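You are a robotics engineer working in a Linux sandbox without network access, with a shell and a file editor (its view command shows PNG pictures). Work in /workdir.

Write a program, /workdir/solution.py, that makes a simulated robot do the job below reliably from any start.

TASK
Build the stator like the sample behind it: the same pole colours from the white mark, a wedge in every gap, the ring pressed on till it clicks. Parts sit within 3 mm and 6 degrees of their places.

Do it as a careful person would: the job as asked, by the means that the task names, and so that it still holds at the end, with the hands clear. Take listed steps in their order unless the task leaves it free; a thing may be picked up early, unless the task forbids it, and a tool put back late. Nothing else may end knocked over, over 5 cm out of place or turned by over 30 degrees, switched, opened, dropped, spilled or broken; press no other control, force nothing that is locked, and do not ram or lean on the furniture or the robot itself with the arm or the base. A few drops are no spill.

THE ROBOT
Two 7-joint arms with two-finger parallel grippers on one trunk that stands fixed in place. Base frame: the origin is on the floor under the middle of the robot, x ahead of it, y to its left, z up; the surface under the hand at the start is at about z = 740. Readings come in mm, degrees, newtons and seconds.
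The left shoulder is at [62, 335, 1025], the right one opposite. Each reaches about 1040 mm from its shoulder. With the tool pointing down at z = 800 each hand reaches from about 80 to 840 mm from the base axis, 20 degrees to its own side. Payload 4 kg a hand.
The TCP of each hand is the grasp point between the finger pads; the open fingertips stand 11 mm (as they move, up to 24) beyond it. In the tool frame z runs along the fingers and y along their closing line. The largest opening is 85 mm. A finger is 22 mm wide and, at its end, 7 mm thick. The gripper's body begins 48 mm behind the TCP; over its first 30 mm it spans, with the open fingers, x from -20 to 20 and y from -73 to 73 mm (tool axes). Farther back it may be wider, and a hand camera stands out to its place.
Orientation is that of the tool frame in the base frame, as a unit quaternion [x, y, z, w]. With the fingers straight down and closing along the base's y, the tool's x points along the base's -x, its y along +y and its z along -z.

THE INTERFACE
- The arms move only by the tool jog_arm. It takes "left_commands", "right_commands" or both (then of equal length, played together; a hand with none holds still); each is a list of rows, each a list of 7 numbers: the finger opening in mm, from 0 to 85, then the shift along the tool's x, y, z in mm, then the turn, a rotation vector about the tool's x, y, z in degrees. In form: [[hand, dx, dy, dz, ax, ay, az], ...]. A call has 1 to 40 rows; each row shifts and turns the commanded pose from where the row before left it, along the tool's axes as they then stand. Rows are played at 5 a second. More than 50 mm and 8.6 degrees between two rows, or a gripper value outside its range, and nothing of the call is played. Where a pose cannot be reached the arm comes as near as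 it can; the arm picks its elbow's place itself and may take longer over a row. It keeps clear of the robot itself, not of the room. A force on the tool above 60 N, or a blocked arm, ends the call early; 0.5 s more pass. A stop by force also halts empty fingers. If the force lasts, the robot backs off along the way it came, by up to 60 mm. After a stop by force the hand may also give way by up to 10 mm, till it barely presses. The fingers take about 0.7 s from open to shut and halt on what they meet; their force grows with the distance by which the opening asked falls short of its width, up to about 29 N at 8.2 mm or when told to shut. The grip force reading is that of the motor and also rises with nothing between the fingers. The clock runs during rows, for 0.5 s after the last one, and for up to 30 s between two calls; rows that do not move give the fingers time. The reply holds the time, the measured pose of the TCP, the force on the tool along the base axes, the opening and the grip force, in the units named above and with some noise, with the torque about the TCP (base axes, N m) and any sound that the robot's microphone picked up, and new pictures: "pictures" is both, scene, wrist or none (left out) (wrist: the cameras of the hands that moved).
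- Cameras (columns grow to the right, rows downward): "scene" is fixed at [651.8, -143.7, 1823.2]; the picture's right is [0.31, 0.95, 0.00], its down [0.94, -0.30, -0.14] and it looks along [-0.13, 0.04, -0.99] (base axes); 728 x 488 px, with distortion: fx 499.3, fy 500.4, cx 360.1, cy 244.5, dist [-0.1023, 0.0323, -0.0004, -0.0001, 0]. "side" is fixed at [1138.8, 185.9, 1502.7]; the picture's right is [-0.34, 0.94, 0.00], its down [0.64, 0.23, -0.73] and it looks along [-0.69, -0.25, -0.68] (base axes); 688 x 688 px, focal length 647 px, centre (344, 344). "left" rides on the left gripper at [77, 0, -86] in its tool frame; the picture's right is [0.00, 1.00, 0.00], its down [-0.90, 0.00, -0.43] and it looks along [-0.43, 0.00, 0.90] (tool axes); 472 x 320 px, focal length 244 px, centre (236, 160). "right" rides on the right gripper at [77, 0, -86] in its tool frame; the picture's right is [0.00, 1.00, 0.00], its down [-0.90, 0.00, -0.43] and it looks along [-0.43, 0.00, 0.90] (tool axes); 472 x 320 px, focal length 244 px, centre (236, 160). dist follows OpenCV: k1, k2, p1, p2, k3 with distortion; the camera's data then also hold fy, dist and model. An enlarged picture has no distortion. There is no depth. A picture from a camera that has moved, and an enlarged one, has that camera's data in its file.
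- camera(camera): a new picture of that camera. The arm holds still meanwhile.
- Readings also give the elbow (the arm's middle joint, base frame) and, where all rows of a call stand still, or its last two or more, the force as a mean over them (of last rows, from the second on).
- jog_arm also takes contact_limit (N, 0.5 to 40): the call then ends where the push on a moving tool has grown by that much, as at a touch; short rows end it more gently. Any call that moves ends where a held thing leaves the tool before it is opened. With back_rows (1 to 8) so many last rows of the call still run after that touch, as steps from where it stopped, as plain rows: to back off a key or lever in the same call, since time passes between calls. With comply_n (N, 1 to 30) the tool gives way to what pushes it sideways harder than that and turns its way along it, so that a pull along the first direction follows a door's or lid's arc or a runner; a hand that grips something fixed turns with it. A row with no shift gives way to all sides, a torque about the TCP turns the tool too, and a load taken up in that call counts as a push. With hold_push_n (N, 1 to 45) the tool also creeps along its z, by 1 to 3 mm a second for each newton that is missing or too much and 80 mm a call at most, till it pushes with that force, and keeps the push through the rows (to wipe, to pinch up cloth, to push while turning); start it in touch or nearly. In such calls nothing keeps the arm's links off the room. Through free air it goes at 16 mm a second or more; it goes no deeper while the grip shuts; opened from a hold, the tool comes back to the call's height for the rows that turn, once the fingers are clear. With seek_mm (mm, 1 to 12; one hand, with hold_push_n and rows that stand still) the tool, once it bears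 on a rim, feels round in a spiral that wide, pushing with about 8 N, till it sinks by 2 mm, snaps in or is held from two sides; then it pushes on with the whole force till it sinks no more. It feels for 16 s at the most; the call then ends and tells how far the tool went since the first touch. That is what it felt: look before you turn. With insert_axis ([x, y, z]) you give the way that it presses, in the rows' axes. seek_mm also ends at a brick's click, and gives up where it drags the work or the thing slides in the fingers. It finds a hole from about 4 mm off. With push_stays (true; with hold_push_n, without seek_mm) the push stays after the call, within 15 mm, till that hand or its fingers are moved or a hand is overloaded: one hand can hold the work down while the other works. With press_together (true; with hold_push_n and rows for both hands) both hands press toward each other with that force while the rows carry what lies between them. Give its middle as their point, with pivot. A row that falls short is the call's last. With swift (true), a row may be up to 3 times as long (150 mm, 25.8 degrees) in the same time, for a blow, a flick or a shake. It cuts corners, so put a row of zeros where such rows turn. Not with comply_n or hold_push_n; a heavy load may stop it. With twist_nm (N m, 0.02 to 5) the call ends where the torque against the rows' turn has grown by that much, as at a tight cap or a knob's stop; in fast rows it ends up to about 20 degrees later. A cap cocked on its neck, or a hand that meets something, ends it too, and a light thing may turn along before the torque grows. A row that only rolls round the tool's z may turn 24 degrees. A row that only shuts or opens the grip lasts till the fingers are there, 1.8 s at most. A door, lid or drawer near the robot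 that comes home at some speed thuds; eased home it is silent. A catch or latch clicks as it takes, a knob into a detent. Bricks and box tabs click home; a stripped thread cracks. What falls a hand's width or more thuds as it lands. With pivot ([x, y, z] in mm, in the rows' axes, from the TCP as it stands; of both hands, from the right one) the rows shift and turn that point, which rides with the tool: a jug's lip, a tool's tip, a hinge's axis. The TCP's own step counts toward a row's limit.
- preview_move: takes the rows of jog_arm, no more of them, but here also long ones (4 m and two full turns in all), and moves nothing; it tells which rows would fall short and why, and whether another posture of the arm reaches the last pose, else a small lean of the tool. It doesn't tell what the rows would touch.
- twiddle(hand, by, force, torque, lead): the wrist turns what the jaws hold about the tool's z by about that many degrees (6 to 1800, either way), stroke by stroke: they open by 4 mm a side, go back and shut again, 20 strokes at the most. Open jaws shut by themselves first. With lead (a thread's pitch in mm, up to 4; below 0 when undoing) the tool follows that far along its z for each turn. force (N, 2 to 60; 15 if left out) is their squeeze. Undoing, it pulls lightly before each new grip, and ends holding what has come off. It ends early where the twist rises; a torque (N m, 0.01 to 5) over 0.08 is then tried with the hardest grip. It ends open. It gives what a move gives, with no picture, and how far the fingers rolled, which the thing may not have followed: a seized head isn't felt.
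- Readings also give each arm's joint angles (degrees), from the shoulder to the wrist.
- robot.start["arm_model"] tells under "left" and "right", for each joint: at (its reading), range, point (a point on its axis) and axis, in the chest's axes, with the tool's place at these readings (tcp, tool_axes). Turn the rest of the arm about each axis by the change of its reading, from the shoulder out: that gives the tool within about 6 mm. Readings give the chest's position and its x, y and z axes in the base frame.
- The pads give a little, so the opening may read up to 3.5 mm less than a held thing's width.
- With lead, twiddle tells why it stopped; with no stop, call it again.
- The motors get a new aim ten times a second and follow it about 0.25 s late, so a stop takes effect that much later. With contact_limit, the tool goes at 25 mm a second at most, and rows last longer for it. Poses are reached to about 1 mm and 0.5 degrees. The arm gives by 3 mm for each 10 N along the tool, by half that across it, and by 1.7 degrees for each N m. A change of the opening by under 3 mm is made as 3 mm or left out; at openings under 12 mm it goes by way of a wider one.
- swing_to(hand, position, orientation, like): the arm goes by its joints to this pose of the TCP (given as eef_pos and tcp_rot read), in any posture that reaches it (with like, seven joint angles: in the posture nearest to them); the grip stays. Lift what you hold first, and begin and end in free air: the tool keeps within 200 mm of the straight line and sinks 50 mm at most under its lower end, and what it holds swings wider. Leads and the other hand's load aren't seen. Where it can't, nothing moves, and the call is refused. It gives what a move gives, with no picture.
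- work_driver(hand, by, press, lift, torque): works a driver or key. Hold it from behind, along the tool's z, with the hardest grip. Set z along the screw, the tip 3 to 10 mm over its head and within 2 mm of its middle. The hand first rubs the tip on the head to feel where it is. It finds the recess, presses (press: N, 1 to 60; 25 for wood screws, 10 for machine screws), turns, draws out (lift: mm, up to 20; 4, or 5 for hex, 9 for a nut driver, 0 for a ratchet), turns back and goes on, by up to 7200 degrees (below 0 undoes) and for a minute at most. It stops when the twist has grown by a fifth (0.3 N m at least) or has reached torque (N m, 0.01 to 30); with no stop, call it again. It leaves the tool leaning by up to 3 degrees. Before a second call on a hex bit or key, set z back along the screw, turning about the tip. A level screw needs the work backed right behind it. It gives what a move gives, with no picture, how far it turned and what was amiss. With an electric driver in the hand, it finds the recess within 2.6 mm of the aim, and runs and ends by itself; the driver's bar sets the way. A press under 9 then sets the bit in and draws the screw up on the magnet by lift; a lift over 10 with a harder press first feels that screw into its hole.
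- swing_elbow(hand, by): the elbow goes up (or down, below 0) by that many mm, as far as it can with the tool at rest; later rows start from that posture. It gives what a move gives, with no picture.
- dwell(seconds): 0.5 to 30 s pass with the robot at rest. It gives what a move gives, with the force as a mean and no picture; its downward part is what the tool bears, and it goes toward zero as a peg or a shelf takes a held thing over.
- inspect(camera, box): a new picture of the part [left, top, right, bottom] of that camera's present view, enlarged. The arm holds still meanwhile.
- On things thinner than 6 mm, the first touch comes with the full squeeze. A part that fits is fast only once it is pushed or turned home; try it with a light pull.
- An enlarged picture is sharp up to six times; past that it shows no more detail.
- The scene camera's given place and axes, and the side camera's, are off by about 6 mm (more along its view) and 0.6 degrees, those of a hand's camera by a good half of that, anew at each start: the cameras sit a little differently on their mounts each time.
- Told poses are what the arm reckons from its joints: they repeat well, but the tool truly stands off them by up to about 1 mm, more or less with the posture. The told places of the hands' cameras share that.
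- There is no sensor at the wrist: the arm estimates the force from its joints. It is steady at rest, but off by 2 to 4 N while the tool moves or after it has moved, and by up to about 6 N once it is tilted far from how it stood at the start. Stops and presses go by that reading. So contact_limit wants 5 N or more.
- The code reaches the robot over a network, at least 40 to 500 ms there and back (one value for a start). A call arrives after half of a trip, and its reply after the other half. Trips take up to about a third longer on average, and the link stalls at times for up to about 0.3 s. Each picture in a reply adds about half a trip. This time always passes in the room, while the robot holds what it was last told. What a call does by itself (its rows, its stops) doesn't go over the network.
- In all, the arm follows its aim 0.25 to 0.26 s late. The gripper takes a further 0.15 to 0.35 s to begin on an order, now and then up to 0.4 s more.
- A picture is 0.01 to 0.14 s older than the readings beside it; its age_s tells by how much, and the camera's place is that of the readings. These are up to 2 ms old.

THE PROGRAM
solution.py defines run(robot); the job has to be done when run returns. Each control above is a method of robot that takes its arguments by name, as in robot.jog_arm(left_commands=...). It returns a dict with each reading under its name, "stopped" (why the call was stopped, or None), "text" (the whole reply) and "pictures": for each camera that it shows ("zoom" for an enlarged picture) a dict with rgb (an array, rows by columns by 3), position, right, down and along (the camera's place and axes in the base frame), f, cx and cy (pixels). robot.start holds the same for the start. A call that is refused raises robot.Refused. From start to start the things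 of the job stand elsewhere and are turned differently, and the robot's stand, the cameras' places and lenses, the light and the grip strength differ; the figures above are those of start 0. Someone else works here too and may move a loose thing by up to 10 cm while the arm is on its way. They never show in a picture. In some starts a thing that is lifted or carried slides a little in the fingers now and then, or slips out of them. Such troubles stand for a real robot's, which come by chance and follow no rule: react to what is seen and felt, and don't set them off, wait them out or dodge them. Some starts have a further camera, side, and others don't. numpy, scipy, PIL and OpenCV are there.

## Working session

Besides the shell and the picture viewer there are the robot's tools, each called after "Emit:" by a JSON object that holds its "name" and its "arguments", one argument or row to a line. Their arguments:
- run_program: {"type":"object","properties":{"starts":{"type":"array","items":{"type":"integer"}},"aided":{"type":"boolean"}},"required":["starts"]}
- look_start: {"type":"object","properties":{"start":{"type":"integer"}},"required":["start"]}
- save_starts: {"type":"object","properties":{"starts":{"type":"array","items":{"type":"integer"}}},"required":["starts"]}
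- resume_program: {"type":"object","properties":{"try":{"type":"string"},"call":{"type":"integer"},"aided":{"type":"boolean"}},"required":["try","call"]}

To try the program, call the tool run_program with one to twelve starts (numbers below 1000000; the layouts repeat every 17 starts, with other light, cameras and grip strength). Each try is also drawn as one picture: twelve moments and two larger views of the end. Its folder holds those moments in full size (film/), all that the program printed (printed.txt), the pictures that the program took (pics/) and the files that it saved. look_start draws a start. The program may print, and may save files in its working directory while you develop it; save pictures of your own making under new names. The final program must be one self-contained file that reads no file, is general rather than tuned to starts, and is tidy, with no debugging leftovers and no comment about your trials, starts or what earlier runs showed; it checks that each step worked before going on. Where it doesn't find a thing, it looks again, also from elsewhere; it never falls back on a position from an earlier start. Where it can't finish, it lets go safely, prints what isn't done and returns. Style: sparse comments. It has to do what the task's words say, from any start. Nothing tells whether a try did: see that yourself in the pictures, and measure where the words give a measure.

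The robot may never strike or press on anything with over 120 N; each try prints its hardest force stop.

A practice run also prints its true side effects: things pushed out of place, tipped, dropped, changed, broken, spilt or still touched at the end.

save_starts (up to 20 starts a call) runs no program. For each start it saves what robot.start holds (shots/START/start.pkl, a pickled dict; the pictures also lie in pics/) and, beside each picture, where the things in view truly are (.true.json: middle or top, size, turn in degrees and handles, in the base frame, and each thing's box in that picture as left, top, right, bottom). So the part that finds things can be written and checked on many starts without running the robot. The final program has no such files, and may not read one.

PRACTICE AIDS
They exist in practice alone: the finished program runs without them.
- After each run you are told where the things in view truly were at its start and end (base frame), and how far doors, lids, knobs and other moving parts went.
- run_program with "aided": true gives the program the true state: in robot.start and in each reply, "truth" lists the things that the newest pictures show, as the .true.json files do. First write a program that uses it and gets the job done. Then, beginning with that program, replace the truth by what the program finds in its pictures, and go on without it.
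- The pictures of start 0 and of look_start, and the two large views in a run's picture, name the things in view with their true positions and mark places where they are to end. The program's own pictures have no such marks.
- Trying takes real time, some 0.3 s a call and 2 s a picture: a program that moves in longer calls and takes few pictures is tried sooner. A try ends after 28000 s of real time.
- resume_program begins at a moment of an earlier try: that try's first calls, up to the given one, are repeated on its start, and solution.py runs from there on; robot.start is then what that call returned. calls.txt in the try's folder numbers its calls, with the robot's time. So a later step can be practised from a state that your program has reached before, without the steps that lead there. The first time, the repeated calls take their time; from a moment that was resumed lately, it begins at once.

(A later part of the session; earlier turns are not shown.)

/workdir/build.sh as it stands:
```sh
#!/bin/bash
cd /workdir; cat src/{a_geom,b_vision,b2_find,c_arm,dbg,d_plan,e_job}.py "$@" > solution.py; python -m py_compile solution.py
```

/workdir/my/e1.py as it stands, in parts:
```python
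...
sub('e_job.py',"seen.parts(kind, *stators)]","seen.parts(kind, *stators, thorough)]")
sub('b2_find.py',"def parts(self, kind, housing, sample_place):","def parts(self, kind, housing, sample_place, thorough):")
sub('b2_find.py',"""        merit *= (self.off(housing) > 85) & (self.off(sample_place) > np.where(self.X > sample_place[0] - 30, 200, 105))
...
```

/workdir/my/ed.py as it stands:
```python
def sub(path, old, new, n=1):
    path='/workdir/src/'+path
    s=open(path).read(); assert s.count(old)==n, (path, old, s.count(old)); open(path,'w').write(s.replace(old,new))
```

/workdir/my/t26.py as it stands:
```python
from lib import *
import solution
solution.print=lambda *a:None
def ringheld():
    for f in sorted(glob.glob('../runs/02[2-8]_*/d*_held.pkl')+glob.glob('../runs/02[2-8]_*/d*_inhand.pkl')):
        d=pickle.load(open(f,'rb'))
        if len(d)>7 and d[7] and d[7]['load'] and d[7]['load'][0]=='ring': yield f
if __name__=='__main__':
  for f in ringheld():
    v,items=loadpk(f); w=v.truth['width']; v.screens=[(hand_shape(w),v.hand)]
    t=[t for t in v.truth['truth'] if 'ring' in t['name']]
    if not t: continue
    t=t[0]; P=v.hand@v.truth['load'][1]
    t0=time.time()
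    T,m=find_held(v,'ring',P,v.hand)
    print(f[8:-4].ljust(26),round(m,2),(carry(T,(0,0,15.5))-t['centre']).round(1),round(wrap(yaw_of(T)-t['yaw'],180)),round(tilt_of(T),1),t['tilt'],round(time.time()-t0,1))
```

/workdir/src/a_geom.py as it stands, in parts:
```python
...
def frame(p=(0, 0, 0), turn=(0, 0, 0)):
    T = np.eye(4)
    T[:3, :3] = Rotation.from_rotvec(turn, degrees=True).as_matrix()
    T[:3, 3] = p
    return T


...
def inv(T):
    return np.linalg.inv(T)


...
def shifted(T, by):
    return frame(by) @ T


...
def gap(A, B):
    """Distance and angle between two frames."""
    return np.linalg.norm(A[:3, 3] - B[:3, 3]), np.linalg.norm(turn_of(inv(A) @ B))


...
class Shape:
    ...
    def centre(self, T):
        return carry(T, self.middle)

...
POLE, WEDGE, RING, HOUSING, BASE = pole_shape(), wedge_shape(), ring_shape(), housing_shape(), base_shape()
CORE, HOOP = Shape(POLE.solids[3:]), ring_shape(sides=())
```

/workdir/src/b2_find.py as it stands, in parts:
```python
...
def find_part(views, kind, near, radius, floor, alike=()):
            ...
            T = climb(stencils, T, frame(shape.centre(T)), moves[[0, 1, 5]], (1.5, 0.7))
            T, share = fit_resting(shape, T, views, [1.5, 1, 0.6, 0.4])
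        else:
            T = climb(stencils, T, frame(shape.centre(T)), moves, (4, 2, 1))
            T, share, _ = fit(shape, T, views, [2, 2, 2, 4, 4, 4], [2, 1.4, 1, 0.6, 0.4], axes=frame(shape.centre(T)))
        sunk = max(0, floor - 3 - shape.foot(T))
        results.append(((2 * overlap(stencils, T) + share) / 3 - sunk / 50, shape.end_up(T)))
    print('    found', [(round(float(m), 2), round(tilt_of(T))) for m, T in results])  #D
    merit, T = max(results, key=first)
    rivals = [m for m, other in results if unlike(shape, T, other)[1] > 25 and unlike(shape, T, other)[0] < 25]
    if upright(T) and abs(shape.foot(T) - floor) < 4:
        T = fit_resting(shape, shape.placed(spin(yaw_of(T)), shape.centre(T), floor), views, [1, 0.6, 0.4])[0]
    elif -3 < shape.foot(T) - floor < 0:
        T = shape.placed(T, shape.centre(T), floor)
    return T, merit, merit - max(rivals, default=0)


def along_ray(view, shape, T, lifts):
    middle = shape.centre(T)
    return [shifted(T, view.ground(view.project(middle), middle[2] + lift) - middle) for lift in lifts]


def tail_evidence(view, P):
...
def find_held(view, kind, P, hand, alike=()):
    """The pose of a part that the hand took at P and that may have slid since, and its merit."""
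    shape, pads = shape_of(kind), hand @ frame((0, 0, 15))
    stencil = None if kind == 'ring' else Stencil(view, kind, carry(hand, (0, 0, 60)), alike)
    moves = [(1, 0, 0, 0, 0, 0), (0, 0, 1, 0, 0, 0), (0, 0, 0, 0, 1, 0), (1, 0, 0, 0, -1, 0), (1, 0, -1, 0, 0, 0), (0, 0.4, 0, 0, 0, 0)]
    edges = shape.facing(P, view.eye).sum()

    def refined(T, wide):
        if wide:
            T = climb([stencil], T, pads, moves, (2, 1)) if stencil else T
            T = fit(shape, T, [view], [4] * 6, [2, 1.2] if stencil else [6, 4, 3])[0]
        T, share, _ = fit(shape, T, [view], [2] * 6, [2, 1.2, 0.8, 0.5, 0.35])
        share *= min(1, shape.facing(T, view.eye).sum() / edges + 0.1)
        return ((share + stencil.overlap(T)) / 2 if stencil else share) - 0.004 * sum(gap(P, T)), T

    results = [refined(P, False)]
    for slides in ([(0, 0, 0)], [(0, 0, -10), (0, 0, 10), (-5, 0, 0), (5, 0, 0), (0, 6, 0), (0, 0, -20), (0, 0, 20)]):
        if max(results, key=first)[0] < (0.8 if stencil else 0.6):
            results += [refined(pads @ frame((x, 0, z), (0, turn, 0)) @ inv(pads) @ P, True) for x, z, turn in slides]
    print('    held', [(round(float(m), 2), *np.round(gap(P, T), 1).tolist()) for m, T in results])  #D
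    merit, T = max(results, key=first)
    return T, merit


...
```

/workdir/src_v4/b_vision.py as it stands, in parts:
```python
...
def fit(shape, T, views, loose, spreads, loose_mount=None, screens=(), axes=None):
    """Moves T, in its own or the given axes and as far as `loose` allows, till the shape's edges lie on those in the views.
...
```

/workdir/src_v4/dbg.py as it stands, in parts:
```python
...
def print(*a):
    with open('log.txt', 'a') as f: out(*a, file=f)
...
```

```bash
cd /workdir; cp -r src src_v5; cd my; cat > e4.py <<'EOF'
from ed import sub
sub('b2_find.py', '''    print('    held', [(round(float(m), 2), *np.round(gap(P, T), 1).tolist()) for m, T in results])  #D
    merit, T = max(results, key=first)
    return T, merit
''', '''    merit, T = max(results, key=first)
    if kind == 'ring' and merit < 0.85:
        results += [tilted_ring(view, T, hand, turn) for turn in np.arange(-7.5, 8, 2.5)]
    print('    held', [(round(float(m), 2), *np.round(gap(P, T), 1).tolist()) for m, T in results])  #D
    return max(results, key=first)[::-1]


def tilted_ring(view, T, hand, turn):
    """Merit and pose of the held ring if it is tilted about the fingers' closing line, which hardly shows from above."""
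    axes = shifted(hand, HOOP.centre(T) - hand[:3, 3])
    T = fit(RING, axes @ frame(turn=(0, turn, 0)) @ inv(axes) @ T, [view], [4, 4, 4, 2, 0.1, 2], [5, 3, 2, 1.2], axes=axes)[0]
    T, share, _ = fit(RING, T, [view], [2, 2, 2, 1, 0.5, 1], [1.2, 0.8, 0.5, 0.35], axes=axes)
    return share - 0.022 * abs(turn), T
''')
EOF
cat ed.py; python e4.py; cd ..; ./build.sh; cd my; export OMP_NUM_THREADS=1; python t26.py > o1.txt; paste o0.txt <(cut -c27- o1.txt)
```

```text
def sub(path, old, new, n=1):
    path='/workdir/src/'+path
    s=open(path).read(); assert s.count(old)==n, (path, old, s.count(old)); open(path,'w').write(s.replace(old,new))
022_start0/d058_held       0.91 [-0.2  0.4  0.5] 0 0.6 0 0.1	 0.91 [-0.2  0.4  0.5] 0 0.6 0 0.1
022_start1/d065_held       0.95 [-0.2 -0.5  0.7] 0 0.1 1 0.1	 0.95 [-0.2 -0.5  0.7] 0 0.1 1 0.1
022_start11/d068_held      0.7 [-1.  -0.6  2. ] 1 1.3 0 0.1	 0.7 [-1.  -0.6  2. ] 1 1.3 0 1.4
022_start13/d058_held      0.92 [0.5 0.9 0.7] 0 0.9 0 0.1	 0.92 [0.5 0.9 0.7] 0 0.9 0 0.2
022_start16/d079_held      0.97 [-0.3 -0.2  2.2] 0 0.8 0 0.1	 0.97 [-0.3 -0.2  2.2] 0 0.8 0 0.1
022_start17/d058_held      0.96 [-0.3 -1.   0.4] 1 1.0 0 0.1	 0.96 [-0.3 -1.   0.4] 1 1.0 0 0.1
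022_start2/d072_held       0.92 [ 0.6 -0.2  2. ] 0 0.9 0 0.1	 0.92 [ 0.6 -0.2  2. ] 0 0.9 0 0.2
022_start4/d069_held       0.96 [-0.8 -0.6  0.6] -1 0.6 0 0.1	 0.96 [-0.8 -0.6  0.6] -1 0.6 0 0.2
022_start6/d063_held       0.7 [ 0.7 -0.1  0.1] 0 0.4 0 0.1	 0.71 [ 0.8 -0.2  0.1] 0 0.5 0 1.3
022_start7/d072_held       0.95 [ 0.7 -0.8  1.5] 0 0.5 0 0.1	 0.95 [ 0.7 -0.8  1.5] 0 0.5 0 0.1
024_start37/d080_held      0.79 [-0.   0.7  2.9] 0 0.9 0 0.1	 0.93 [-0.2 -0.1  3.3] 0 1.0 0 1.3
024_start39/d062_held      0.91 [0.1 1.  5. ] -1 0.8 3 0.1	 0.91 [0.1 1.  5. ] -1 0.8 3 0.1
024_start42/d072_held      0.96 [-0.8  1.1  0.1] 0 0.5 0 0.1	 0.96 [-0.8  1.1  0.1] 0 0.5 0 0.1
024_start43/d069_held      0.93 [-0.6 -0.6  1.3] 0 0.9 0 0.1	 0.93 [-0.6 -0.6  1.3] 0 0.9 0 0.1
024_start44/d060_held      0.97 [-0.7  0.3 -0.5] 0 0.7 0 0.1	 0.97 [-0.7  0.3 -0.5] 0 0.7 0 0.1
024_start46/d074_held      0.67 [ 0.4 -0.1  4.6] -1 0.1 4 0.1	 0.78 [ 1.  -1.7  2.2] -1 0.4 4 1.2
024_start48/d072_held      0.96 [ 0.4 -0.5  1.1] 0 0.5 0 0.1	 0.96 [ 0.4 -0.5  1.1] 0 0.5 0 0.1
024_start49/d077_held      0.62 [ 0.6  1.  -0.7] 0 1.1 0 0.1	 0.88 [ 0.4  0.2 -0.7] 0 1.5 0 1.5
024_start53/d060_held      0.95 [ 0.9 -0.4  0.7] 0 0.9 0 0.1	 0.95 [ 0.9 -0.4  0.7] 0 0.9 0 0.1
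024_start56/d063_held      0.78 [0.2 0.6 0.4] 1 0.6 0 0.1	 0.78 [0.2 0.6 0.4] 1 0.6 0 1.1
025_start51/d197_held      0.85 [-0.2 -0.4  0.2] 0 0.6 0 0.1	 0.86 [-0.2 -0.3  0. ] 0 0.6 0 1.1
025_start55/d125_inhand    0.69 [-0.4 -0.5  5.5] 0 0.1 4 0.1	 0.78 [-1.  -1.3  4.2] 0 0.2 4 1.3
025_start55/d128_held      0.76 [ 0.9 -0.1  0.4] 0 0.8 0 0.1	 0.77 [ 0.8 -0.1  0.4] 0 0.9 0 1.4
025_start59/d130_held      0.96 [ 1.5 -0.9  2. ] -1 0.7 0 0.1	 0.96 [ 1.5 -0.9  2. ] -1 0.7 0 0.1
025_start63/d157_inhand    0.81 [ 0.4 -0.2 -0.2] 1 1.3 1 0.1	 0.83 [ 0.4 -0.2 -0.2] 1 1.3 1 1.3
025_start63/d160_held      0.88 [ 0.1 -0.4  0.3] 1 0.2 0 0.1	 0.88 [ 0.1 -0.4  0.3] 1 0.2 0 0.1
025_start67/d139_held      0.93 [-0.   0.3  0.4] 0 0.6 0 0.1	 0.93 [-0.   0.3  0.4] 0 0.6 0 0.1
027_start68/d110_held      0.86 [-0.3  0.3  0.3] 0 0.1 0 0.1	 0.86 [-0.3  0.3  0.3] 0 0.1 0 0.1
027_start70/d080_held      0.93 [ 0.4 -0.2  1.3] 0 0.3 0 0.1	 0.93 [ 0.4 -0.2  1.3] 0 0.3 0 0.1
027_start71/d097_held      0.96 [ 0.1 -0.   0.5] 0 0.6 0 0.1	 0.96 [ 0.1 -0.   0.5] 0 0.6 0 0.1
027_start75/d115_held      0.86 [-0.5 -0.1 -0.3] 1 0.6 0 0.1	 0.86 [-0.5 -0.1 -0.3] 1 0.6 0 0.2
027_start78/d097_inhand    0.93 [0.  0.5 0.8] -1 0.6 0 0.1	 0.93 [0.  0.5 0.8] -1 0.6 0 0.3
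027_start78/d100_held      0.98 [-0.3  0.9  1.2] 0 0.6 0 0.1	 0.98 [-0.3  0.9  1.2] 0 0.6 0 0.1
027_start81/d132_held      0.93 [1.8 0.6 0.8] 0 1.2 0 0.1	 0.93 [1.8 0.6 0.8] 0 1.2 0 0.1
027_start83/d139_held      0.91 [ 1.2 -0.9  2. ] 0 0.4 1 0.1	 0.91 [ 1.2 -0.9  2. ] 0 0.4 1 0.1
028_start85/d067_held      0.7 [0.9 0.4 8.9] -1 0.2 9 0.1	 0.74 [0.2 1.  7.1] -1 5.2 9 1.3
028_start87/d077_held      0.65 [-0.1 -5.7  1. ] 0 0.2 6 0.1	 0.8 [ 0.1 -1.2  1. ] 0 4.7 6 1.6
028_start87/d078_held      0.65 [ 0.9 -5.5  1.3] 1 0.8 6 0.1	 0.78 [ 1.  -2.5  1.7] 1 3.0 6 1.5
028_start87/d079_held      0.68 [ 1.3 -4.4  0.9] 1 0.7 6 0.1	 0.84 [ 1.1 -0.4  0.6] 1 5.3 6 1.7
028_start87/d080_held      0.75 [ 0.7 -3.4  1.3] 1 0.8 6 0.1	 0.84 [0.6 0.  0.8] 0 5.9 6 1.4
028_start87/d081_held      0.77 [ 1.  -2.1  1.6] 1 1.3 5 0.1	 0.83 [0.8 0.8 0.9] 1 6.1 5 1.4
028_start87/d082_inhand    0.85 [ 1.6 -1.9 -0.6] 1 36.5 35 0.1	 0.85 [ 1.6 -1.9 -0.6] 1 36.5 35 1.3
028_start87/d091_held      0.69 [ 0.8 -5.5  2.2] -1 0.5 7 0.1	 0.73 [ 1.1 -3.3  2. ] 0 2.7 7 1.5
028_start87/d092_held      0.69 [ 0.8 -5.   1.1] 0 0.4 7 0.1	 0.8 [ 0.7 -1.3  0.7] 0 5.3 7 1.5
028_start87/d093_held      0.64 [ 1.2 -5.   2.9] 0 0.5 6 0.1	 0.75 [ 0.6 -2.2  1.8] 0 2.5 6 1.5
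028_start87/d094_held      0.68 [ 0.9 -5.4  1.1] 0 0.5 7 0.1	 0.77 [ 1.  -1.6  0.9] 0 5.3 7 1.4
028_start87/d095_held      0.75 [ 1.1 -4.6  2. ] 0 1.1 7 0.1	 0.82 [ 0.8 -0.9  1.7] 0 6.1 7 1.4
028_start87/d096_inhand    0.64 [ 2.7 -3.3  0.5] 0 38.6 35 0.1	 0.79 [ 1.1 -1.6 -0.1] 0 36.1 35 1.5
028_start87/d107_held      0.78 [0.1 0.8 0.5] -1 2.1 3 0.3	 0.82 [0.  0.8 0.6] -1 2.2 3 1.5
028_start87/d108_held      0.84 [ 0.7 -0.1  0.7] -1 1.0 1 0.1	 0.84 [ 0.7 -0.2  0.7] -1 1.0 1 1.3
028_start89/d077_held      0.96 [-0.4  0.3  1.4] 0 0.4 1 0.1	 0.96 [-0.4  0.3  1.4] 0 0.4 1 0.1
028_start91/d071_held      0.91 [-0.7  1.1  1.3] 0 0.3 2 0.1	 0.91 [-0.7  1.1  1.3] 0 0.3 2 0.1
028_start93/d068_held      0.91 [ 0.2 -0.1  1.3] 1 1.0 1 0.1	 0.91 [ 0.2 -0.1  1.3] 1 1.0 1 0.1
028_start95/d070_held      0.93 [ 1.  -0.4 -0.1] 0 0.5 1 0.1	 0.93 [ 1.  -0.4 -0.1] 0 0.5 1 0.1
028_start97/d090_held      0.72 [0.2 3.9 1.4] 1 0.4 6 0.1	 0.84 [ 0.2 -0.2  1.2] 0 5.3 6 1.3
028_start97/d091_held      0.7 [0.1 3.7 1.3] 0 1.0 6 0.1	 0.83 [ 0.3 -0.3  1.1] 0 6.1 6 1.2
028_start97/d092_held      0.73 [-0.6  3.5  0.8] 1 0.5 5 0.1	 0.83 [-0.4 -0.6  0.7] 0 5.5 5 1.2
028_start97/d093_held      0.74 [-0.1  4.2  1.5] 0 0.8 6 0.1	 0.85 [0.  0.1 1.4] 0 5.8 6 1.4
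028_start97/d094_held      0.7 [0.3 4.1 1.3] 1 0.4 6 0.1	 0.83 [ 0.5 -0.1  1.3] 0 5.5 6 1.3
028_start97/d095_inhand    0.73 [ 1.1 -4.8 -1.6] -1 38.0 33 0.1	 0.8 [ 1.1 -3.7 -0.6] -1 38.0 33 1.3
028_start97/d100_held      0.76 [ 0.2 -2.9  1.1] 0 1.9 5 0.1	 0.85 [-0.   0.3  1. ] 0 4.5 5 1.6
028_start97/d101_held      0.71 [-0.4 -2.   1.7] -1 0.7 5 0.1	 0.83 [-0.3 -0.2  1.8] -1 3.3 5 1.8
028_start97/d102_held      0.84 [-1.  -1.   1.3] 0 1.9 4 0.1	 0.92 [-0.6 -0.4  1.6] 0 2.2 4 1.5
028_start99/d092_held      0.81 [ 0.3 -1.3  0.9] 0 1.1 2 0.1	 0.84 [ 0.3 -1.3  0.9] 0 1.2 2 1.4
```

```bash
cd /workdir; cat > final.sh <<'EOF'
#!/bin/bash
cd /workdir; cat src/{a_geom,b_vision,b2_find,c_arm,d_plan,e_job}.py | grep -v '#D$' > "${1:-solution.py}"; python -m py_compile "${1:-solution.py}"
EOF
chmod +x final.sh; ./final.sh /tmp/final.py; wc /tmp/final.py; python -m pyflakes /tmp/final.py 2>&1 | head; grep -n -E 'print|truth|pickle|open\(|DBG|draw\(|show\(' /tmp/final.py; ./build.sh
```

```text
 1686 10902 82707 /tmp/final.py
python3.13: No module named pyflakes
1607:                print('Trying again:', trouble)
1615:                print('Trying again:', trouble)
1654:                print('Trying again:', trouble)
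1685:            print('Stopped:', trouble)
1686:    print(job.report())
```

Emit:
{"name": "run_program", "arguments": {
  "starts": [1000,1001,1002,1003,1004,1005,1006,1007,1008,1009]
}}

```text
start 1000: the program ran to its end; ended at 870 s after 322 calls; force stops 0; side effects: none; picture: runs/029_start1000/film.png
truly, at the start (base frame, mm): red pole middle [712.0, 163.0, 773.0], turned -51.0 degrees; coil wedge middle [515.0, -314.0, 766.0], turned -58.0 degrees; yellow pole middle [499.0, -15.0, 773.0], turned 24.0 degrees; coil wedge middle [508.0, -393.0, 766.0], turned -20.0 degrees; blue pole middle [500.0, 153.0, 773.0], turned -162.0 degrees; coil wedge middle [597.0, -500.0, 766.0], turned 167.0 degrees; red pole middle [666.0, 228.0, 773.0], turned 102.0 degrees; coil wedge middle [649.0, -322.0, 766.0], turned -106.0 degrees; yellow pole middle [602.0, 75.0, 773.0], turned -55.0 degrees; coil wedge middle [565.0, -351.0, 766.0], turned 116.0 degrees; blue pole middle [530.0, 63.0, 773.0], turned -174.0 degrees; coil wedge middle [673.0, -407.0, 766.0], turned 76.0 degrees; locking ring middle [849.0, -299.0, 756.0], turned -44.0 degrees
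truly, at the end (base frame, mm): red pole middle [607.0, -120.0, 787.0], turned -180.0 degrees; coil wedge middle [655.0, -174.0, 780.0], turned -87.0 degrees; yellow pole middle [631.0, -161.0, 787.0], turned -119.0 degrees; coil wedge middle [609.0, -146.0, 780.0], turned -150.0 degrees; blue pole middle [631.0, -79.0, 787.0], turned 120.0 degrees; coil wedge middle [701.0, -94.0, 780.0], turned 30.0 degrees; red pole middle [703.0, -120.0, 787.0], turned 0.0 degrees; coil wedge middle [655.0, -66.0, 780.0], turned 90.0 degrees; yellow pole middle [679.0, -79.0, 787.0], turned 60.0 degrees; coil wedge middle [702.0, -147.0, 780.0], turned -30.0 degrees; blue pole middle [679.0, -161.0, 787.0], turned -60.0 degrees; coil wedge middle [608.0, -93.0, 780.0], turned 150.0 degrees; locking ring middle [655.0, -120.0, 817.0], turned 90.0 degrees
Done: poles and wedges are seated and the ring has clicked. ['298 yellow pole slipped out ', '751 ring slipped out of the '] 4

start 1001: the program ran to its end; ended at 634 s after 278 calls; force stops 0; side effects: none; picture: runs/029_start1001/film.png
truly, at the start (base frame, mm): red pole middle [710.0, 181.0, 773.0], turned -101.0 degrees; coil wedge middle [529.0, -260.0, 766.0], turned -85.0 degrees; yellow pole middle [605.0, 96.0, 773.0], turned 41.0 degrees; coil wedge middle [485.0, -332.0, 766.0], turned -57.0 degrees; blue pole middle [642.0, 187.0, 773.0], turned 173.0 degrees; coil wedge middle [638.0, -312.0, 766.0], turned -160.0 degrees; red pole middle [633.0, 320.0, 773.0], turned -131.0 degrees; coil wedge middle [583.0, -273.0, 766.0], turned -35.0 degrees; yellow pole middle [742.0, 110.0, 773.0], turned -97.0 degrees; coil wedge middle [555.0, -214.0, 766.0], turned 167.0 degrees; blue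 pole middle [526.0, 81.0, 773.0], turned 136.0 degrees; coil wedge middle [678.0, -396.0, 766.0], turned -120.0 degrees; locking ring middle [858.0, -294.0, 756.0], turned -50.0 degrees
truly, at the end (base frame, mm): red pole middle [607.0, -70.0, 787.0], turned 180.0 degrees; coil wedge middle [654.0, -123.0, 780.0], turned -89.0 degrees; yellow pole middle [631.0, -111.0, 787.0], turned -119.0 degrees; coil wedge middle [608.0, -97.0, 780.0], turned -149.0 degrees; blue pole middle [679.0, -111.0, 787.0], turned -60.0 degrees; coil wedge middle [655.0, -17.0, 780.0], turned 90.0 degrees; red pole middle [703.0, -70.0, 787.0], turned 0.0 degrees; coil wedge middle [700.0, -44.0, 780.0], turned 30.0 degrees; yellow pole middle [679.0, -28.0, 787.0], turned 60.0 degrees; coil wedge middle [701.0, -97.0, 780.0], turned -30.0 degrees; blue pole middle [631.0, -29.0, 787.0], turned 120.0 degrees; coil wedge middle [608.0, -44.0, 780.0], turned 150.0 degrees; locking ring middle [655.0, -70.0, 817.0], turned -90.0 degrees
Done: poles and wedges are seated and the ring has clicked. [] 0

start 1002: the program ran to its end; ended at 783 s after 321 calls; force stops 0; side effects: none; picture: runs/029_start1002/film.png
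truly, at the start (base frame, mm): red pole middle [692.0, 290.0, 773.0], turned -58.0 degrees; coil wedge middle [443.0, -65.0, 766.0], turned -122.0 degrees; yellow pole middle [493.0, 181.0, 773.0], turned 31.0 degrees; coil wedge middle [417.0, -127.0, 766.0], turned -39.0 degrees; blue pole middle [574.0, 315.0, 773.0], turned -140.0 degrees; coil wedge middle [414.0, -207.0, 766.0], turned 84.0 degrees; red pole middle [718.0, 368.0, 773.0], turned 100.0 degrees; coil wedge middle [582.0, -95.0, 766.0], turned -16.0 degrees; yellow pole middle [611.0, 162.0, 773.0], turned -105.0 degrees; coil wedge middle [547.0, -252.0, 766.0], turned 36.0 degrees; blue pole middle [489.0, 305.0, 773.0], turned -168.0 degrees; coil wedge middle [484.0, -205.0, 766.0], turned -128.0 degrees; locking ring middle [681.0, -238.0, 756.0], turned -166.0 degrees
truly, at the end (base frame, mm): red pole middle [603.0, 30.0, 787.0], turned 0.0 degrees; coil wedge middle [601.0, 57.0, 780.0], turned 30.0 degrees; yellow pole middle [531.0, -11.0, 787.0], turned -120.0 degrees; coil wedge middle [555.0, -24.0, 780.0], turned -90.0 degrees; blue pole middle [531.0, 72.0, 787.0], turned 120.0 degrees; coil wedge middle [509.0, 3.0, 780.0], turned -150.0 degrees; red pole middle [507.0, 30.0, 787.0], turned 180.0 degrees; coil wedge middle [508.0, 57.0, 780.0], turned 150.0 degrees; yellow pole middle [579.0, 71.0, 787.0], turned 60.0 degrees; coil wedge middle [555.0, 83.0, 780.0], turned 90.0 degrees; blue pole middle [578.0, -11.0, 787.0], turned -59.0 degrees; coil wedge middle [602.0, 3.0, 780.0], turned -29.0 degrees; locking ring middle [555.0, 30.0, 817.0], turned -89.0 degrees
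Done: poles and wedges are seated and the ring has clicked. ['258 yellow pole slipped out ', '417 blue pole slipped out of'] 4

start 1003: the program ran to its end; ended at 669 s after 283 calls; force stops 0; side effects: none; picture: runs/029_start1003/film.png
truly, at the start (base frame, mm): red pole middle [645.0, 89.0, 773.0], turned -60.0 degrees; coil wedge middle [383.0, -382.0, 766.0], turned -93.0 degrees; yellow pole middle [415.0, -97.0, 773.0], turned -172.0 degrees; coil wedge middle [414.0, -307.0, 766.0], turned -86.0 degrees; blue pole middle [412.0, 75.0, 773.0], turned 157.0 degrees; coil wedge middle [396.0, -506.0, 766.0], turned 164.0 degrees; red pole middle [628.0, 213.0, 773.0], turned 143.0 degrees; coil wedge middle [428.0, -370.0, 766.0], turned -9.0 degrees; yellow pole middle [507.0, -13.0, 773.0], turned 60.0 degrees; coil wedge middle [500.0, -286.0, 766.0], turned 76.0 degrees; blue pole middle [514.0, 109.0, 773.0], turned 163.0 degrees; coil wedge middle [496.0, -476.0, 766.0], turned -138.0 degrees; locking ring middle [693.0, -388.0, 756.0], turned -112.0 degrees
truly, at the end (base frame, mm): red pole middle [507.0, -170.0, 787.0], turned 180.0 degrees; coil wedge middle [508.0, -197.0, 780.0], turned -150.0 degrees; yellow pole middle [531.0, -211.0, 787.0], turned -120.0 degrees; coil wedge middle [554.0, -224.0, 780.0], turned -90.0 degrees; blue pole middle [578.0, -212.0, 787.0], turned -58.0 degrees; coil wedge middle [601.0, -143.0, 780.0], turned 30.0 degrees; red pole middle [603.0, -170.0, 787.0], turned 0.0 degrees; coil wedge middle [602.0, -197.0, 780.0], turned -29.0 degrees; yellow pole middle [579.0, -129.0, 787.0], turned 60.0 degrees; coil wedge middle [555.0, -116.0, 780.0], turned 89.0 degrees;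 blue pole middle [531.0, -128.0, 787.0], turned 120.0 degrees; coil wedge middle [509.0, -144.0, 780.0], turned 150.0 degrees; locking ring middle [555.0, -170.0, 817.0], turned 89.0 degrees
Done: poles and wedges are seated and the ring has clicked. ['328 blue pole slipped out of'] 2

start 1004: the program ran to its end; ended at 834 s after 338 calls; force stops 0; side effects: none; picture: runs/029_start1004/film.png
truly, at the start (base frame, mm): red pole middle [784.0, 124.0, 773.0], turned -62.0 degrees; coil wedge middle [639.0, -301.0, 766.0], turned 65.0 degrees; yellow pole middle [715.0, -49.0, 773.0], turned 40.0 degrees; coil wedge middle [491.0, -334.0, 766.0], turned -87.0 degrees; blue pole middle [489.0, 201.0, 773.0], turned 156.0 degrees; coil wedge middle [504.0, -433.0, 766.0], turned -141.0 degrees; red pole middle [629.0, 214.0, 773.0], turned 97.0 degrees; coil wedge middle [580.0, -314.0, 766.0], turned 8.0 degrees; yellow pole middle [781.0, -9.0, 773.0], turned -95.0 degrees; coil wedge middle [587.0, -401.0, 766.0], turned 62.0 degrees; blue pole middle [576.0, -23.0, 773.0], turned 161.0 degrees; coil wedge middle [606.0, -500.0, 766.0], turned -89.0 degrees; locking ring middle [741.0, -461.0, 756.0], turned 177.0 degrees
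truly, at the end (base frame, mm): red pole middle [703.0, -170.0, 787.0], turned 0.0 degrees; coil wedge middle [610.0, -144.0, 780.0], turned 150.0 degrees; yellow pole middle [679.0, -129.0, 787.0], turned 60.0 degrees; coil wedge middle [608.0, -197.0, 780.0], turned -150.0 degrees; blue pole middle [631.0, -129.0, 787.0], turned 120.0 degrees; coil wedge middle [654.0, -224.0, 780.0], turned -90.0 degrees; red pole middle [608.0, -170.0, 787.0], turned 180.0 degrees; coil wedge middle [702.0, -197.0, 780.0], turned -31.0 degrees; yellow pole middle [631.0, -211.0, 787.0], turned -120.0 degrees; coil wedge middle [701.0, -144.0, 780.0], turned 30.0 degrees; blue pole middle [678.0, -211.0, 787.0], turned -59.0 degrees; coil wedge middle [655.0, -117.0, 780.0], turned 90.0 degrees; locking ring middle [655.0, -170.0, 817.0], turned -90.0 degrees
Done: poles and wedges are seated and the ring has clicked. ['361 yellow pole does not go '] 2

start 1005: the program ran to its end; ended at 657 s after 261 calls; force stops 0; side effects: none; picture: runs/029_start1005/film.png
truly, at the start (base frame, mm): red pole middle [605.0, 231.0, 773.0], turned -109.0 degrees; coil wedge middle [391.0, -169.0, 766.0], turned 96.0 degrees; yellow pole middle [413.0, 184.0, 773.0], turned 44.0 degrees; coil wedge middle [395.0, -219.0, 766.0], turned -49.0 degrees; blue pole middle [407.0, 348.0, 773.0], turned -156.0 degrees; coil wedge middle [409.0, -288.0, 766.0], turned 156.0 degrees; red pole middle [650.0, 361.0, 773.0], turned 69.0 degrees; coil wedge middle [462.0, -147.0, 766.0], turned -21.0 degrees; yellow pole middle [634.0, 140.0, 773.0], turned -71.0 degrees; coil wedge middle [476.0, -263.0, 766.0], turned -101.0 degrees; blue pole middle [411.0, 261.0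, 773.0], turned -167.0 degrees; coil wedge middle [542.0, -242.0, 766.0], turned -142.0 degrees; locking ring middle [679.0, -287.0, 756.0], turned -84.0 degrees
truly, at the end (base frame, mm): red pole middle [603.0, -20.0, 787.0], turned 1.0 degrees; coil wedge middle [601.0, -47.0, 780.0], turned -28.0 degrees; yellow pole middle [531.0, -61.0, 787.0], turned -119.0 degrees; coil wedge middle [555.0, -73.0, 780.0], turned -89.0 degrees; blue pole middle [578.0, -61.0, 787.0], turned -59.0 degrees; coil wedge middle [509.0, -47.0, 780.0], turned -149.0 degrees; red pole middle [507.0, -20.0, 787.0], turned -180.0 degrees; coil wedge middle [555.0, 34.0, 780.0], turned 90.0 degrees; yellow pole middle [579.0, 21.0, 787.0], turned 60.0 degrees; coil wedge middle [602.0, 7.0, 780.0], turned 31.0 degrees; blue pole middle [532.0, 21.0, 787.0], turned 120.0 degrees; coil wedge middle [508.0, 7.0, 780.0], turned 150.0 degrees; locking ring middle [555.0, -20.0, 817.0], turned 90.0 degrees
Done: poles and wedges are seated and the ring has clicked. [] 0

start 1006: the program ran to its end; ended at 743 s after 286 calls; force stops 0; side effects: none; picture: runs/029_start1006/film.png
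truly, at the start (base frame, mm): red pole middle [691.0, 189.0, 773.0], turned -62.0 degrees; coil wedge middle [546.0, -156.0, 766.0], turned -103.0 degrees; yellow pole middle [573.0, 131.0, 773.0], turned 29.0 degrees; coil wedge middle [632.0, -365.0, 766.0], turned -34.0 degrees; blue pole middle [525.0, 300.0, 773.0], turned -159.0 degrees; coil wedge middle [636.0, -433.0, 766.0], turned -146.0 degrees; red pole middle [710.0, 315.0, 773.0], turned 65.0 degrees; coil wedge middle [686.0, -192.0, 766.0], turned -1.0 degrees; yellow pole middle [700.0, 79.0, 773.0], turned -174.0 degrees; coil wedge middle [590.0, -206.0, 766.0], turned 104.0 degrees; blue pole middle [484.0, 124.0, 773.0], turned 155.0 degrees; coil wedge middle [606.0, -307.0, 766.0], turned -140.0 degrees; locking ring middle [840.0, -214.0, 756.0], turned -78.0 degrees
truly, at the end (base frame, mm): red pole middle [607.0, -70.0, 787.0], turned 180.0 degrees; coil wedge middle [609.0, -97.0, 780.0], turned -149.0 degrees; yellow pole middle [631.0, -111.0, 787.0], turned -119.0 degrees; coil wedge middle [701.0, -43.0, 780.0], turned 30.0 degrees; blue pole middle [678.0, -112.0, 787.0], turned -59.0 degrees; coil wedge middle [655.0, -16.0, 780.0], turned 90.0 degrees; red pole middle [703.0, -70.0, 787.0], turned 0.0 degrees; coil wedge middle [608.0, -43.0, 780.0], turned 149.0 degrees; yellow pole middle [679.0, -29.0, 787.0], turned 59.0 degrees; coil wedge middle [702.0, -96.0, 780.0], turned -29.0 degrees; blue pole middle [631.0, -29.0, 787.0], turned 119.0 degrees; coil wedge middle [655.0, -124.0, 780.0], turned -89.0 degrees; locking ring middle [655.0, -70.0, 817.0], turned -90.0 degrees
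Done: poles and wedges are seated and the ring has clicked. ['122 blue pole is no longer w'] 1

start 1007: the program ran to its end; ended at 1197 s after 414 calls; force stops 0; side effects: none; picture: runs/029_start1007/film.png
truly, at the start (base frame, mm): red pole middle [741.0, 187.0, 773.0], turned -98.0 degrees; coil wedge middle [497.0, -216.0, 766.0], turned -71.0 degrees; yellow pole middle [502.0, 70.0, 773.0], turned 7.0 degrees; coil wedge middle [482.0, -271.0, 766.0], turned -68.0 degrees; blue pole middle [549.0, 243.0, 773.0], turned 158.0 degrees; coil wedge middle [490.0, -412.0, 766.0], turned -85.0 degrees; red pole middle [716.0, 300.0, 773.0], turned -3.0 degrees; coil wedge middle [537.0, -329.0, 766.0], turned -1.0 degrees; yellow pole middle [731.0, 42.0, 773.0], turned -65.0 degrees; coil wedge middle [536.0, -269.0, 766.0], turned -121.0 degrees; blue pole middle [583.0, 171.0, 773.0], turned 176.0 degrees; coil wedge middle [555.0, -483.0, 766.0], turned -108.0 degrees; locking ring middle [733.0, -302.0, 756.0], turned -61.0 degrees
truly, at the end (base frame, mm): red pole middle [608.0, -120.0, 787.0], turned -179.0 degrees; coil wedge middle [701.0, -147.0, 780.0], turned -29.0 degrees; yellow pole middle [631.0, -162.0, 787.0], turned -120.0 degrees; coil wedge middle [609.0, -147.0, 780.0], turned -150.0 degrees; blue pole middle [679.0, -162.0, 787.0], turned -60.0 degrees; coil wedge middle [655.0, -174.0, 780.0], turned -90.0 degrees; red pole middle [702.0, -120.0, 787.0], turned 0.0 degrees; coil wedge middle [702.0, -93.0, 780.0], turned 32.0 degrees; yellow pole middle [679.0, -79.0, 787.0], turned 62.0 degrees; coil wedge middle [655.0, -67.0, 780.0], turned 90.0 degrees; blue pole middle [632.0, -79.0, 787.0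], turned 121.0 degrees; coil wedge middle [609.0, -93.0, 780.0], turned 151.0 degrees; locking ring middle [655.0, -120.0, 817.0], turned 90.0 degrees
Done: poles and wedges are seated and the ring has clicked. ['128 blue pole slipped out of', '192 blue pole slipped out of', '710 blue pole slipped out of'] 6

start 1008: the program ran to its end; ended at 699 s after 280 calls; force stops 0; side effects: none; picture: runs/029_start1008/film.png
truly, at the start (base frame, mm): red pole middle [667.0, 176.0, 773.0], turned -162.0 degrees; coil wedge middle [583.0, -395.0, 766.0], turned -51.0 degrees; yellow pole middle [518.0, 79.0, 773.0], turned -9.0 degrees; coil wedge middle [480.0, -303.0, 766.0], turned -74.0 degrees; blue pole middle [530.0, 240.0, 773.0], turned -165.0 degrees; coil wedge middle [441.0, -415.0, 766.0], turned -160.0 degrees; red pole middle [605.0, 155.0, 773.0], turned 86.0 degrees; coil wedge middle [455.0, -237.0, 766.0], turned 17.0 degrees; yellow pole middle [671.0, 50.0, 773.0], turned -108.0 degrees; coil wedge middle [527.0, -367.0, 766.0], turned 69.0 degrees; blue pole middle [596.0, 41.0, 773.0], turned 169.0 degrees; coil wedge middle [637.0, -496.0, 766.0], turned 23.0 degrees; locking ring middle [731.0, -294.0, 756.0], turned -50.0 degrees; sample stator middle [845.0, 41.0, 815.0], turned -110.0 degrees
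truly, at the end (base frame, mm): red pole middle [558.0, -120.0, 787.0], turned 180.0 degrees; coil wedge middle [606.0, -67.0, 780.0], turned 90.0 degrees; yellow pole middle [581.0, -162.0, 787.0], turned -120.0 degrees; coil wedge middle [651.0, -147.0, 780.0], turned -30.0 degrees; blue pole middle [581.0, -78.0, 787.0], turned 120.0 degrees; coil wedge middle [558.0, -147.0, 780.0], turned -150.0 degrees; red pole middle [652.0, -120.0, 787.0], turned 0.0 degrees; coil wedge middle [605.0, -173.0, 780.0], turned -90.0 degrees; yellow pole middle [629.0, -79.0, 787.0], turned 60.0 degrees; coil wedge middle [651.0, -93.0, 780.0], turned 30.0 degrees; blue pole middle [629.0, -161.0, 787.0], turned -60.0 degrees; coil wedge middle [559.0, -93.0, 780.0], turned 153.0 degrees; locking ring middle [605.0, -120.0, 817.0], turned 91.0 degrees
Done: poles and wedges are seated and the ring has clicked. [] 1

start 1009: the program ran to its end; ended at 561 s after 256 calls; force stops 0; side effects: none; picture: runs/029_start1009/film.png
truly, at the start (base frame, mm): red pole middle [583.0, 205.0, 773.0], turned -121.0 degrees; coil wedge middle [416.0, -137.0, 766.0], turned -85.0 degrees; yellow pole middle [389.0, 114.0, 773.0], turned -175.0 degrees; coil wedge middle [412.0, -232.0, 766.0], turned -58.0 degrees; blue pole middle [420.0, 298.0, 773.0], turned 178.0 degrees; coil wedge middle [419.0, -393.0, 766.0], turned -72.0 degrees; red pole middle [519.0, 283.0, 773.0], turned 28.0 degrees; coil wedge middle [471.0, -252.0, 766.0], turned -19.0 degrees; yellow pole middle [598.0, 73.0, 773.0], turned -124.0 degrees; coil wedge middle [401.0, -282.0, 766.0], turned 73.0 degrees; blue pole middle [498.0, 151.0, 773.0], turned 157.0 degrees; coil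 wedge middle [509.0, -318.0, 766.0], turned -83.0 degrees; locking ring middle [650.0, -320.0, 756.0], turned -87.0 degrees
truly, at the end (base frame, mm): red pole middle [508.0, -70.0, 787.0], turned 179.0 degrees; coil wedge middle [601.0, -44.0, 780.0], turned 30.0 degrees; yellow pole middle [531.0, -111.0, 787.0], turned -119.0 degrees; coil wedge middle [601.0, -97.0, 780.0], turned -30.0 degrees; blue pole middle [579.0, -112.0, 787.0], turned -60.0 degrees; coil wedge middle [555.0, -123.0, 780.0], turned -90.0 degrees; red pole middle [602.0, -70.0, 787.0], turned 1.0 degrees; coil wedge middle [555.0, -17.0, 780.0], turned 90.0 degrees; yellow pole middle [579.0, -29.0, 787.0], turned 60.0 degrees; coil wedge middle [508.0, -97.0, 780.0], turned -149.0 degrees; blue pole middle [531.0, -28.0, 787.0], turned 120.0 degrees; coil wedge middle [509.0, -44.0, 780.0], turned 150.0 degrees; locking ring middle [555.0, -70.0, 817.0], turned 91.0 degrees
Done: poles and wedges are seated and the ring has clicked. [] 0
```

```bash
cd /workdir/runs; for r in 029_start100*; do echo $r $(grep -E "^mark|^sample|^\['" $r/log.txt | cut -c1-110 | tr '\n' '|'); done; grep -h TROUBLE 029*/log.txt | cut -c1-120; cat 029_start1004/printed.txt
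```

```text
029_start1000 mark 179.680067292709|sample [847.2, 18.76, 801.31, 0.01, -0.02, 0.0] 0.74 177.0|['red', 'yellow', 'blue', 'red', 'yellow', 'blue']|
029_start1001 mark 179.93435795799917|sample [919.57, 23.89, 802.84, -0.0, -0.02, 0.0] 0.77 177.0|['red', 'yellow', 'blue', 'red', 'yellow', 'blue']|
029_start1002 mark 179.58490810397123|sample [790.15, 31.7, 801.59, -0.0, -0.03, 0.0] 0.86 144.0|['red', 'yellow', 'blue', 'red', 'yellow', 'blue']|
029_start1003 mark 179.83201609111262|sample [784.03, -86.26, 801.75, 0.01, -0.01, 0.0] 0.67 182.0|['red', 'yellow', 'blue', 'red', 'yellow', 'blue']|
029_start1004 mark 179.71724080610107|sample [922.01, -148.96, 800.28, 0.0, -0.02, 0.0] 0.69 172.0|['red', 'yellow', 'blue', 'red', 'yellow', 'blue']|
029_start1005 mark 180.0474952014542|sample [837.05, 131.14, 801.0, -0.0, -0.01, 0.0] 0.88 149.0|['red', 'yellow', 'blue', 'red', 'yellow', 'blue']|
029_start1006 mark 180.1085678923765|sample [935.42, 64.07, 799.83, 0.0, 0.0, 0.0] 0.8 196.0|['red', 'yellow', 'blue', 'red', 'yellow', 'blue']|
029_start1007 mark 180.11966429615742|sample [874.1, 63.81, 801.74, 0.01, -0.03, 0.0] 0.73 181.0|['red', 'yellow', 'blue', 'red', 'yellow', 'blue']|
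029_start1008 mark 179.90051595969112|sample [845.74, 40.85, 801.02, -0.01, -0.03, 0.0] 0.86 161.0|['red', 'yellow', 'blue', 'red', 'yellow', 'blue']|
029_start1009 mark 180.25939270531478|sample [848.17, 48.69, 800.71, 0.0, -0.02, 0.0] 0.79 159.0|['red', 'yellow', 'blue', 'red', 'yellow', 'blue']|
TROUBLE the yellow pole slipped out of the fingers [(0.0, ['heard: thud']), (34.8, [])]
TROUBLE no yellow pole is to be seen at 655, -119 [(0.0, []), (85.1, [])]
TROUBLE the ring slipped out of the fingers [(34.8, []), (0.0, ['heard: thud'])]
TROUBLE no ring is to be seen at 655, -119 [(34.8, []), (85.1, [])]
TROUBLE the yellow pole slipped out of the fingers [(0.0, []), (85.2, [])]
TROUBLE no yellow pole is to be seen at 555, 29 [(85.2, []), (85.2, [])]
TROUBLE the blue pole slipped out of the fingers [(0.0, []), (34.8, [])]
TROUBLE no blue pole is to be seen at 555, 29 [(85.2, []), (34.8, [])]
TROUBLE the blue pole slipped out of the fingers [(0.0, ['heard: thud']), (34.8, [])]
TROUBLE no blue pole is to be seen at 555, -169 [(0.0, []), (85.1, [])]
TROUBLE the yellow pole does not go in [(50.4, []), (25.2, [])]
TROUBLE no yellow pole is to be seen at 654, -169 [(50.4, []), (85.3, [])]
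TROUBLE the blue pole is no longer where it was seen [(85.2, []), (42.8, [])]
TROUBLE the blue pole slipped out of the fingers [(85.3, []), (0.0, [])]
TROUBLE no blue pole is to be seen at 655, -120 [(85.3, []), (85.3, [])]
TROUBLE the blue pole slipped out of the fingers [(85.3, []), (0.0, [])]
TROUBLE no blue pole is to be seen at 655, -120 [(85.3, []), (85.3, [])]
TROUBLE the blue pole slipped out of the fingers [(0.0, []), (34.9, [])]
TROUBLE no blue pole is to be seen at 655, -120 [(0.0, []), (85.3, [])]
TROUBLE no ring is to be seen at 732, -296 [(34.6, []), (85.1, [])]
Done: poles and wedges are seated and the ring has clicked. ['361 yellow pole does not go '] 2
```

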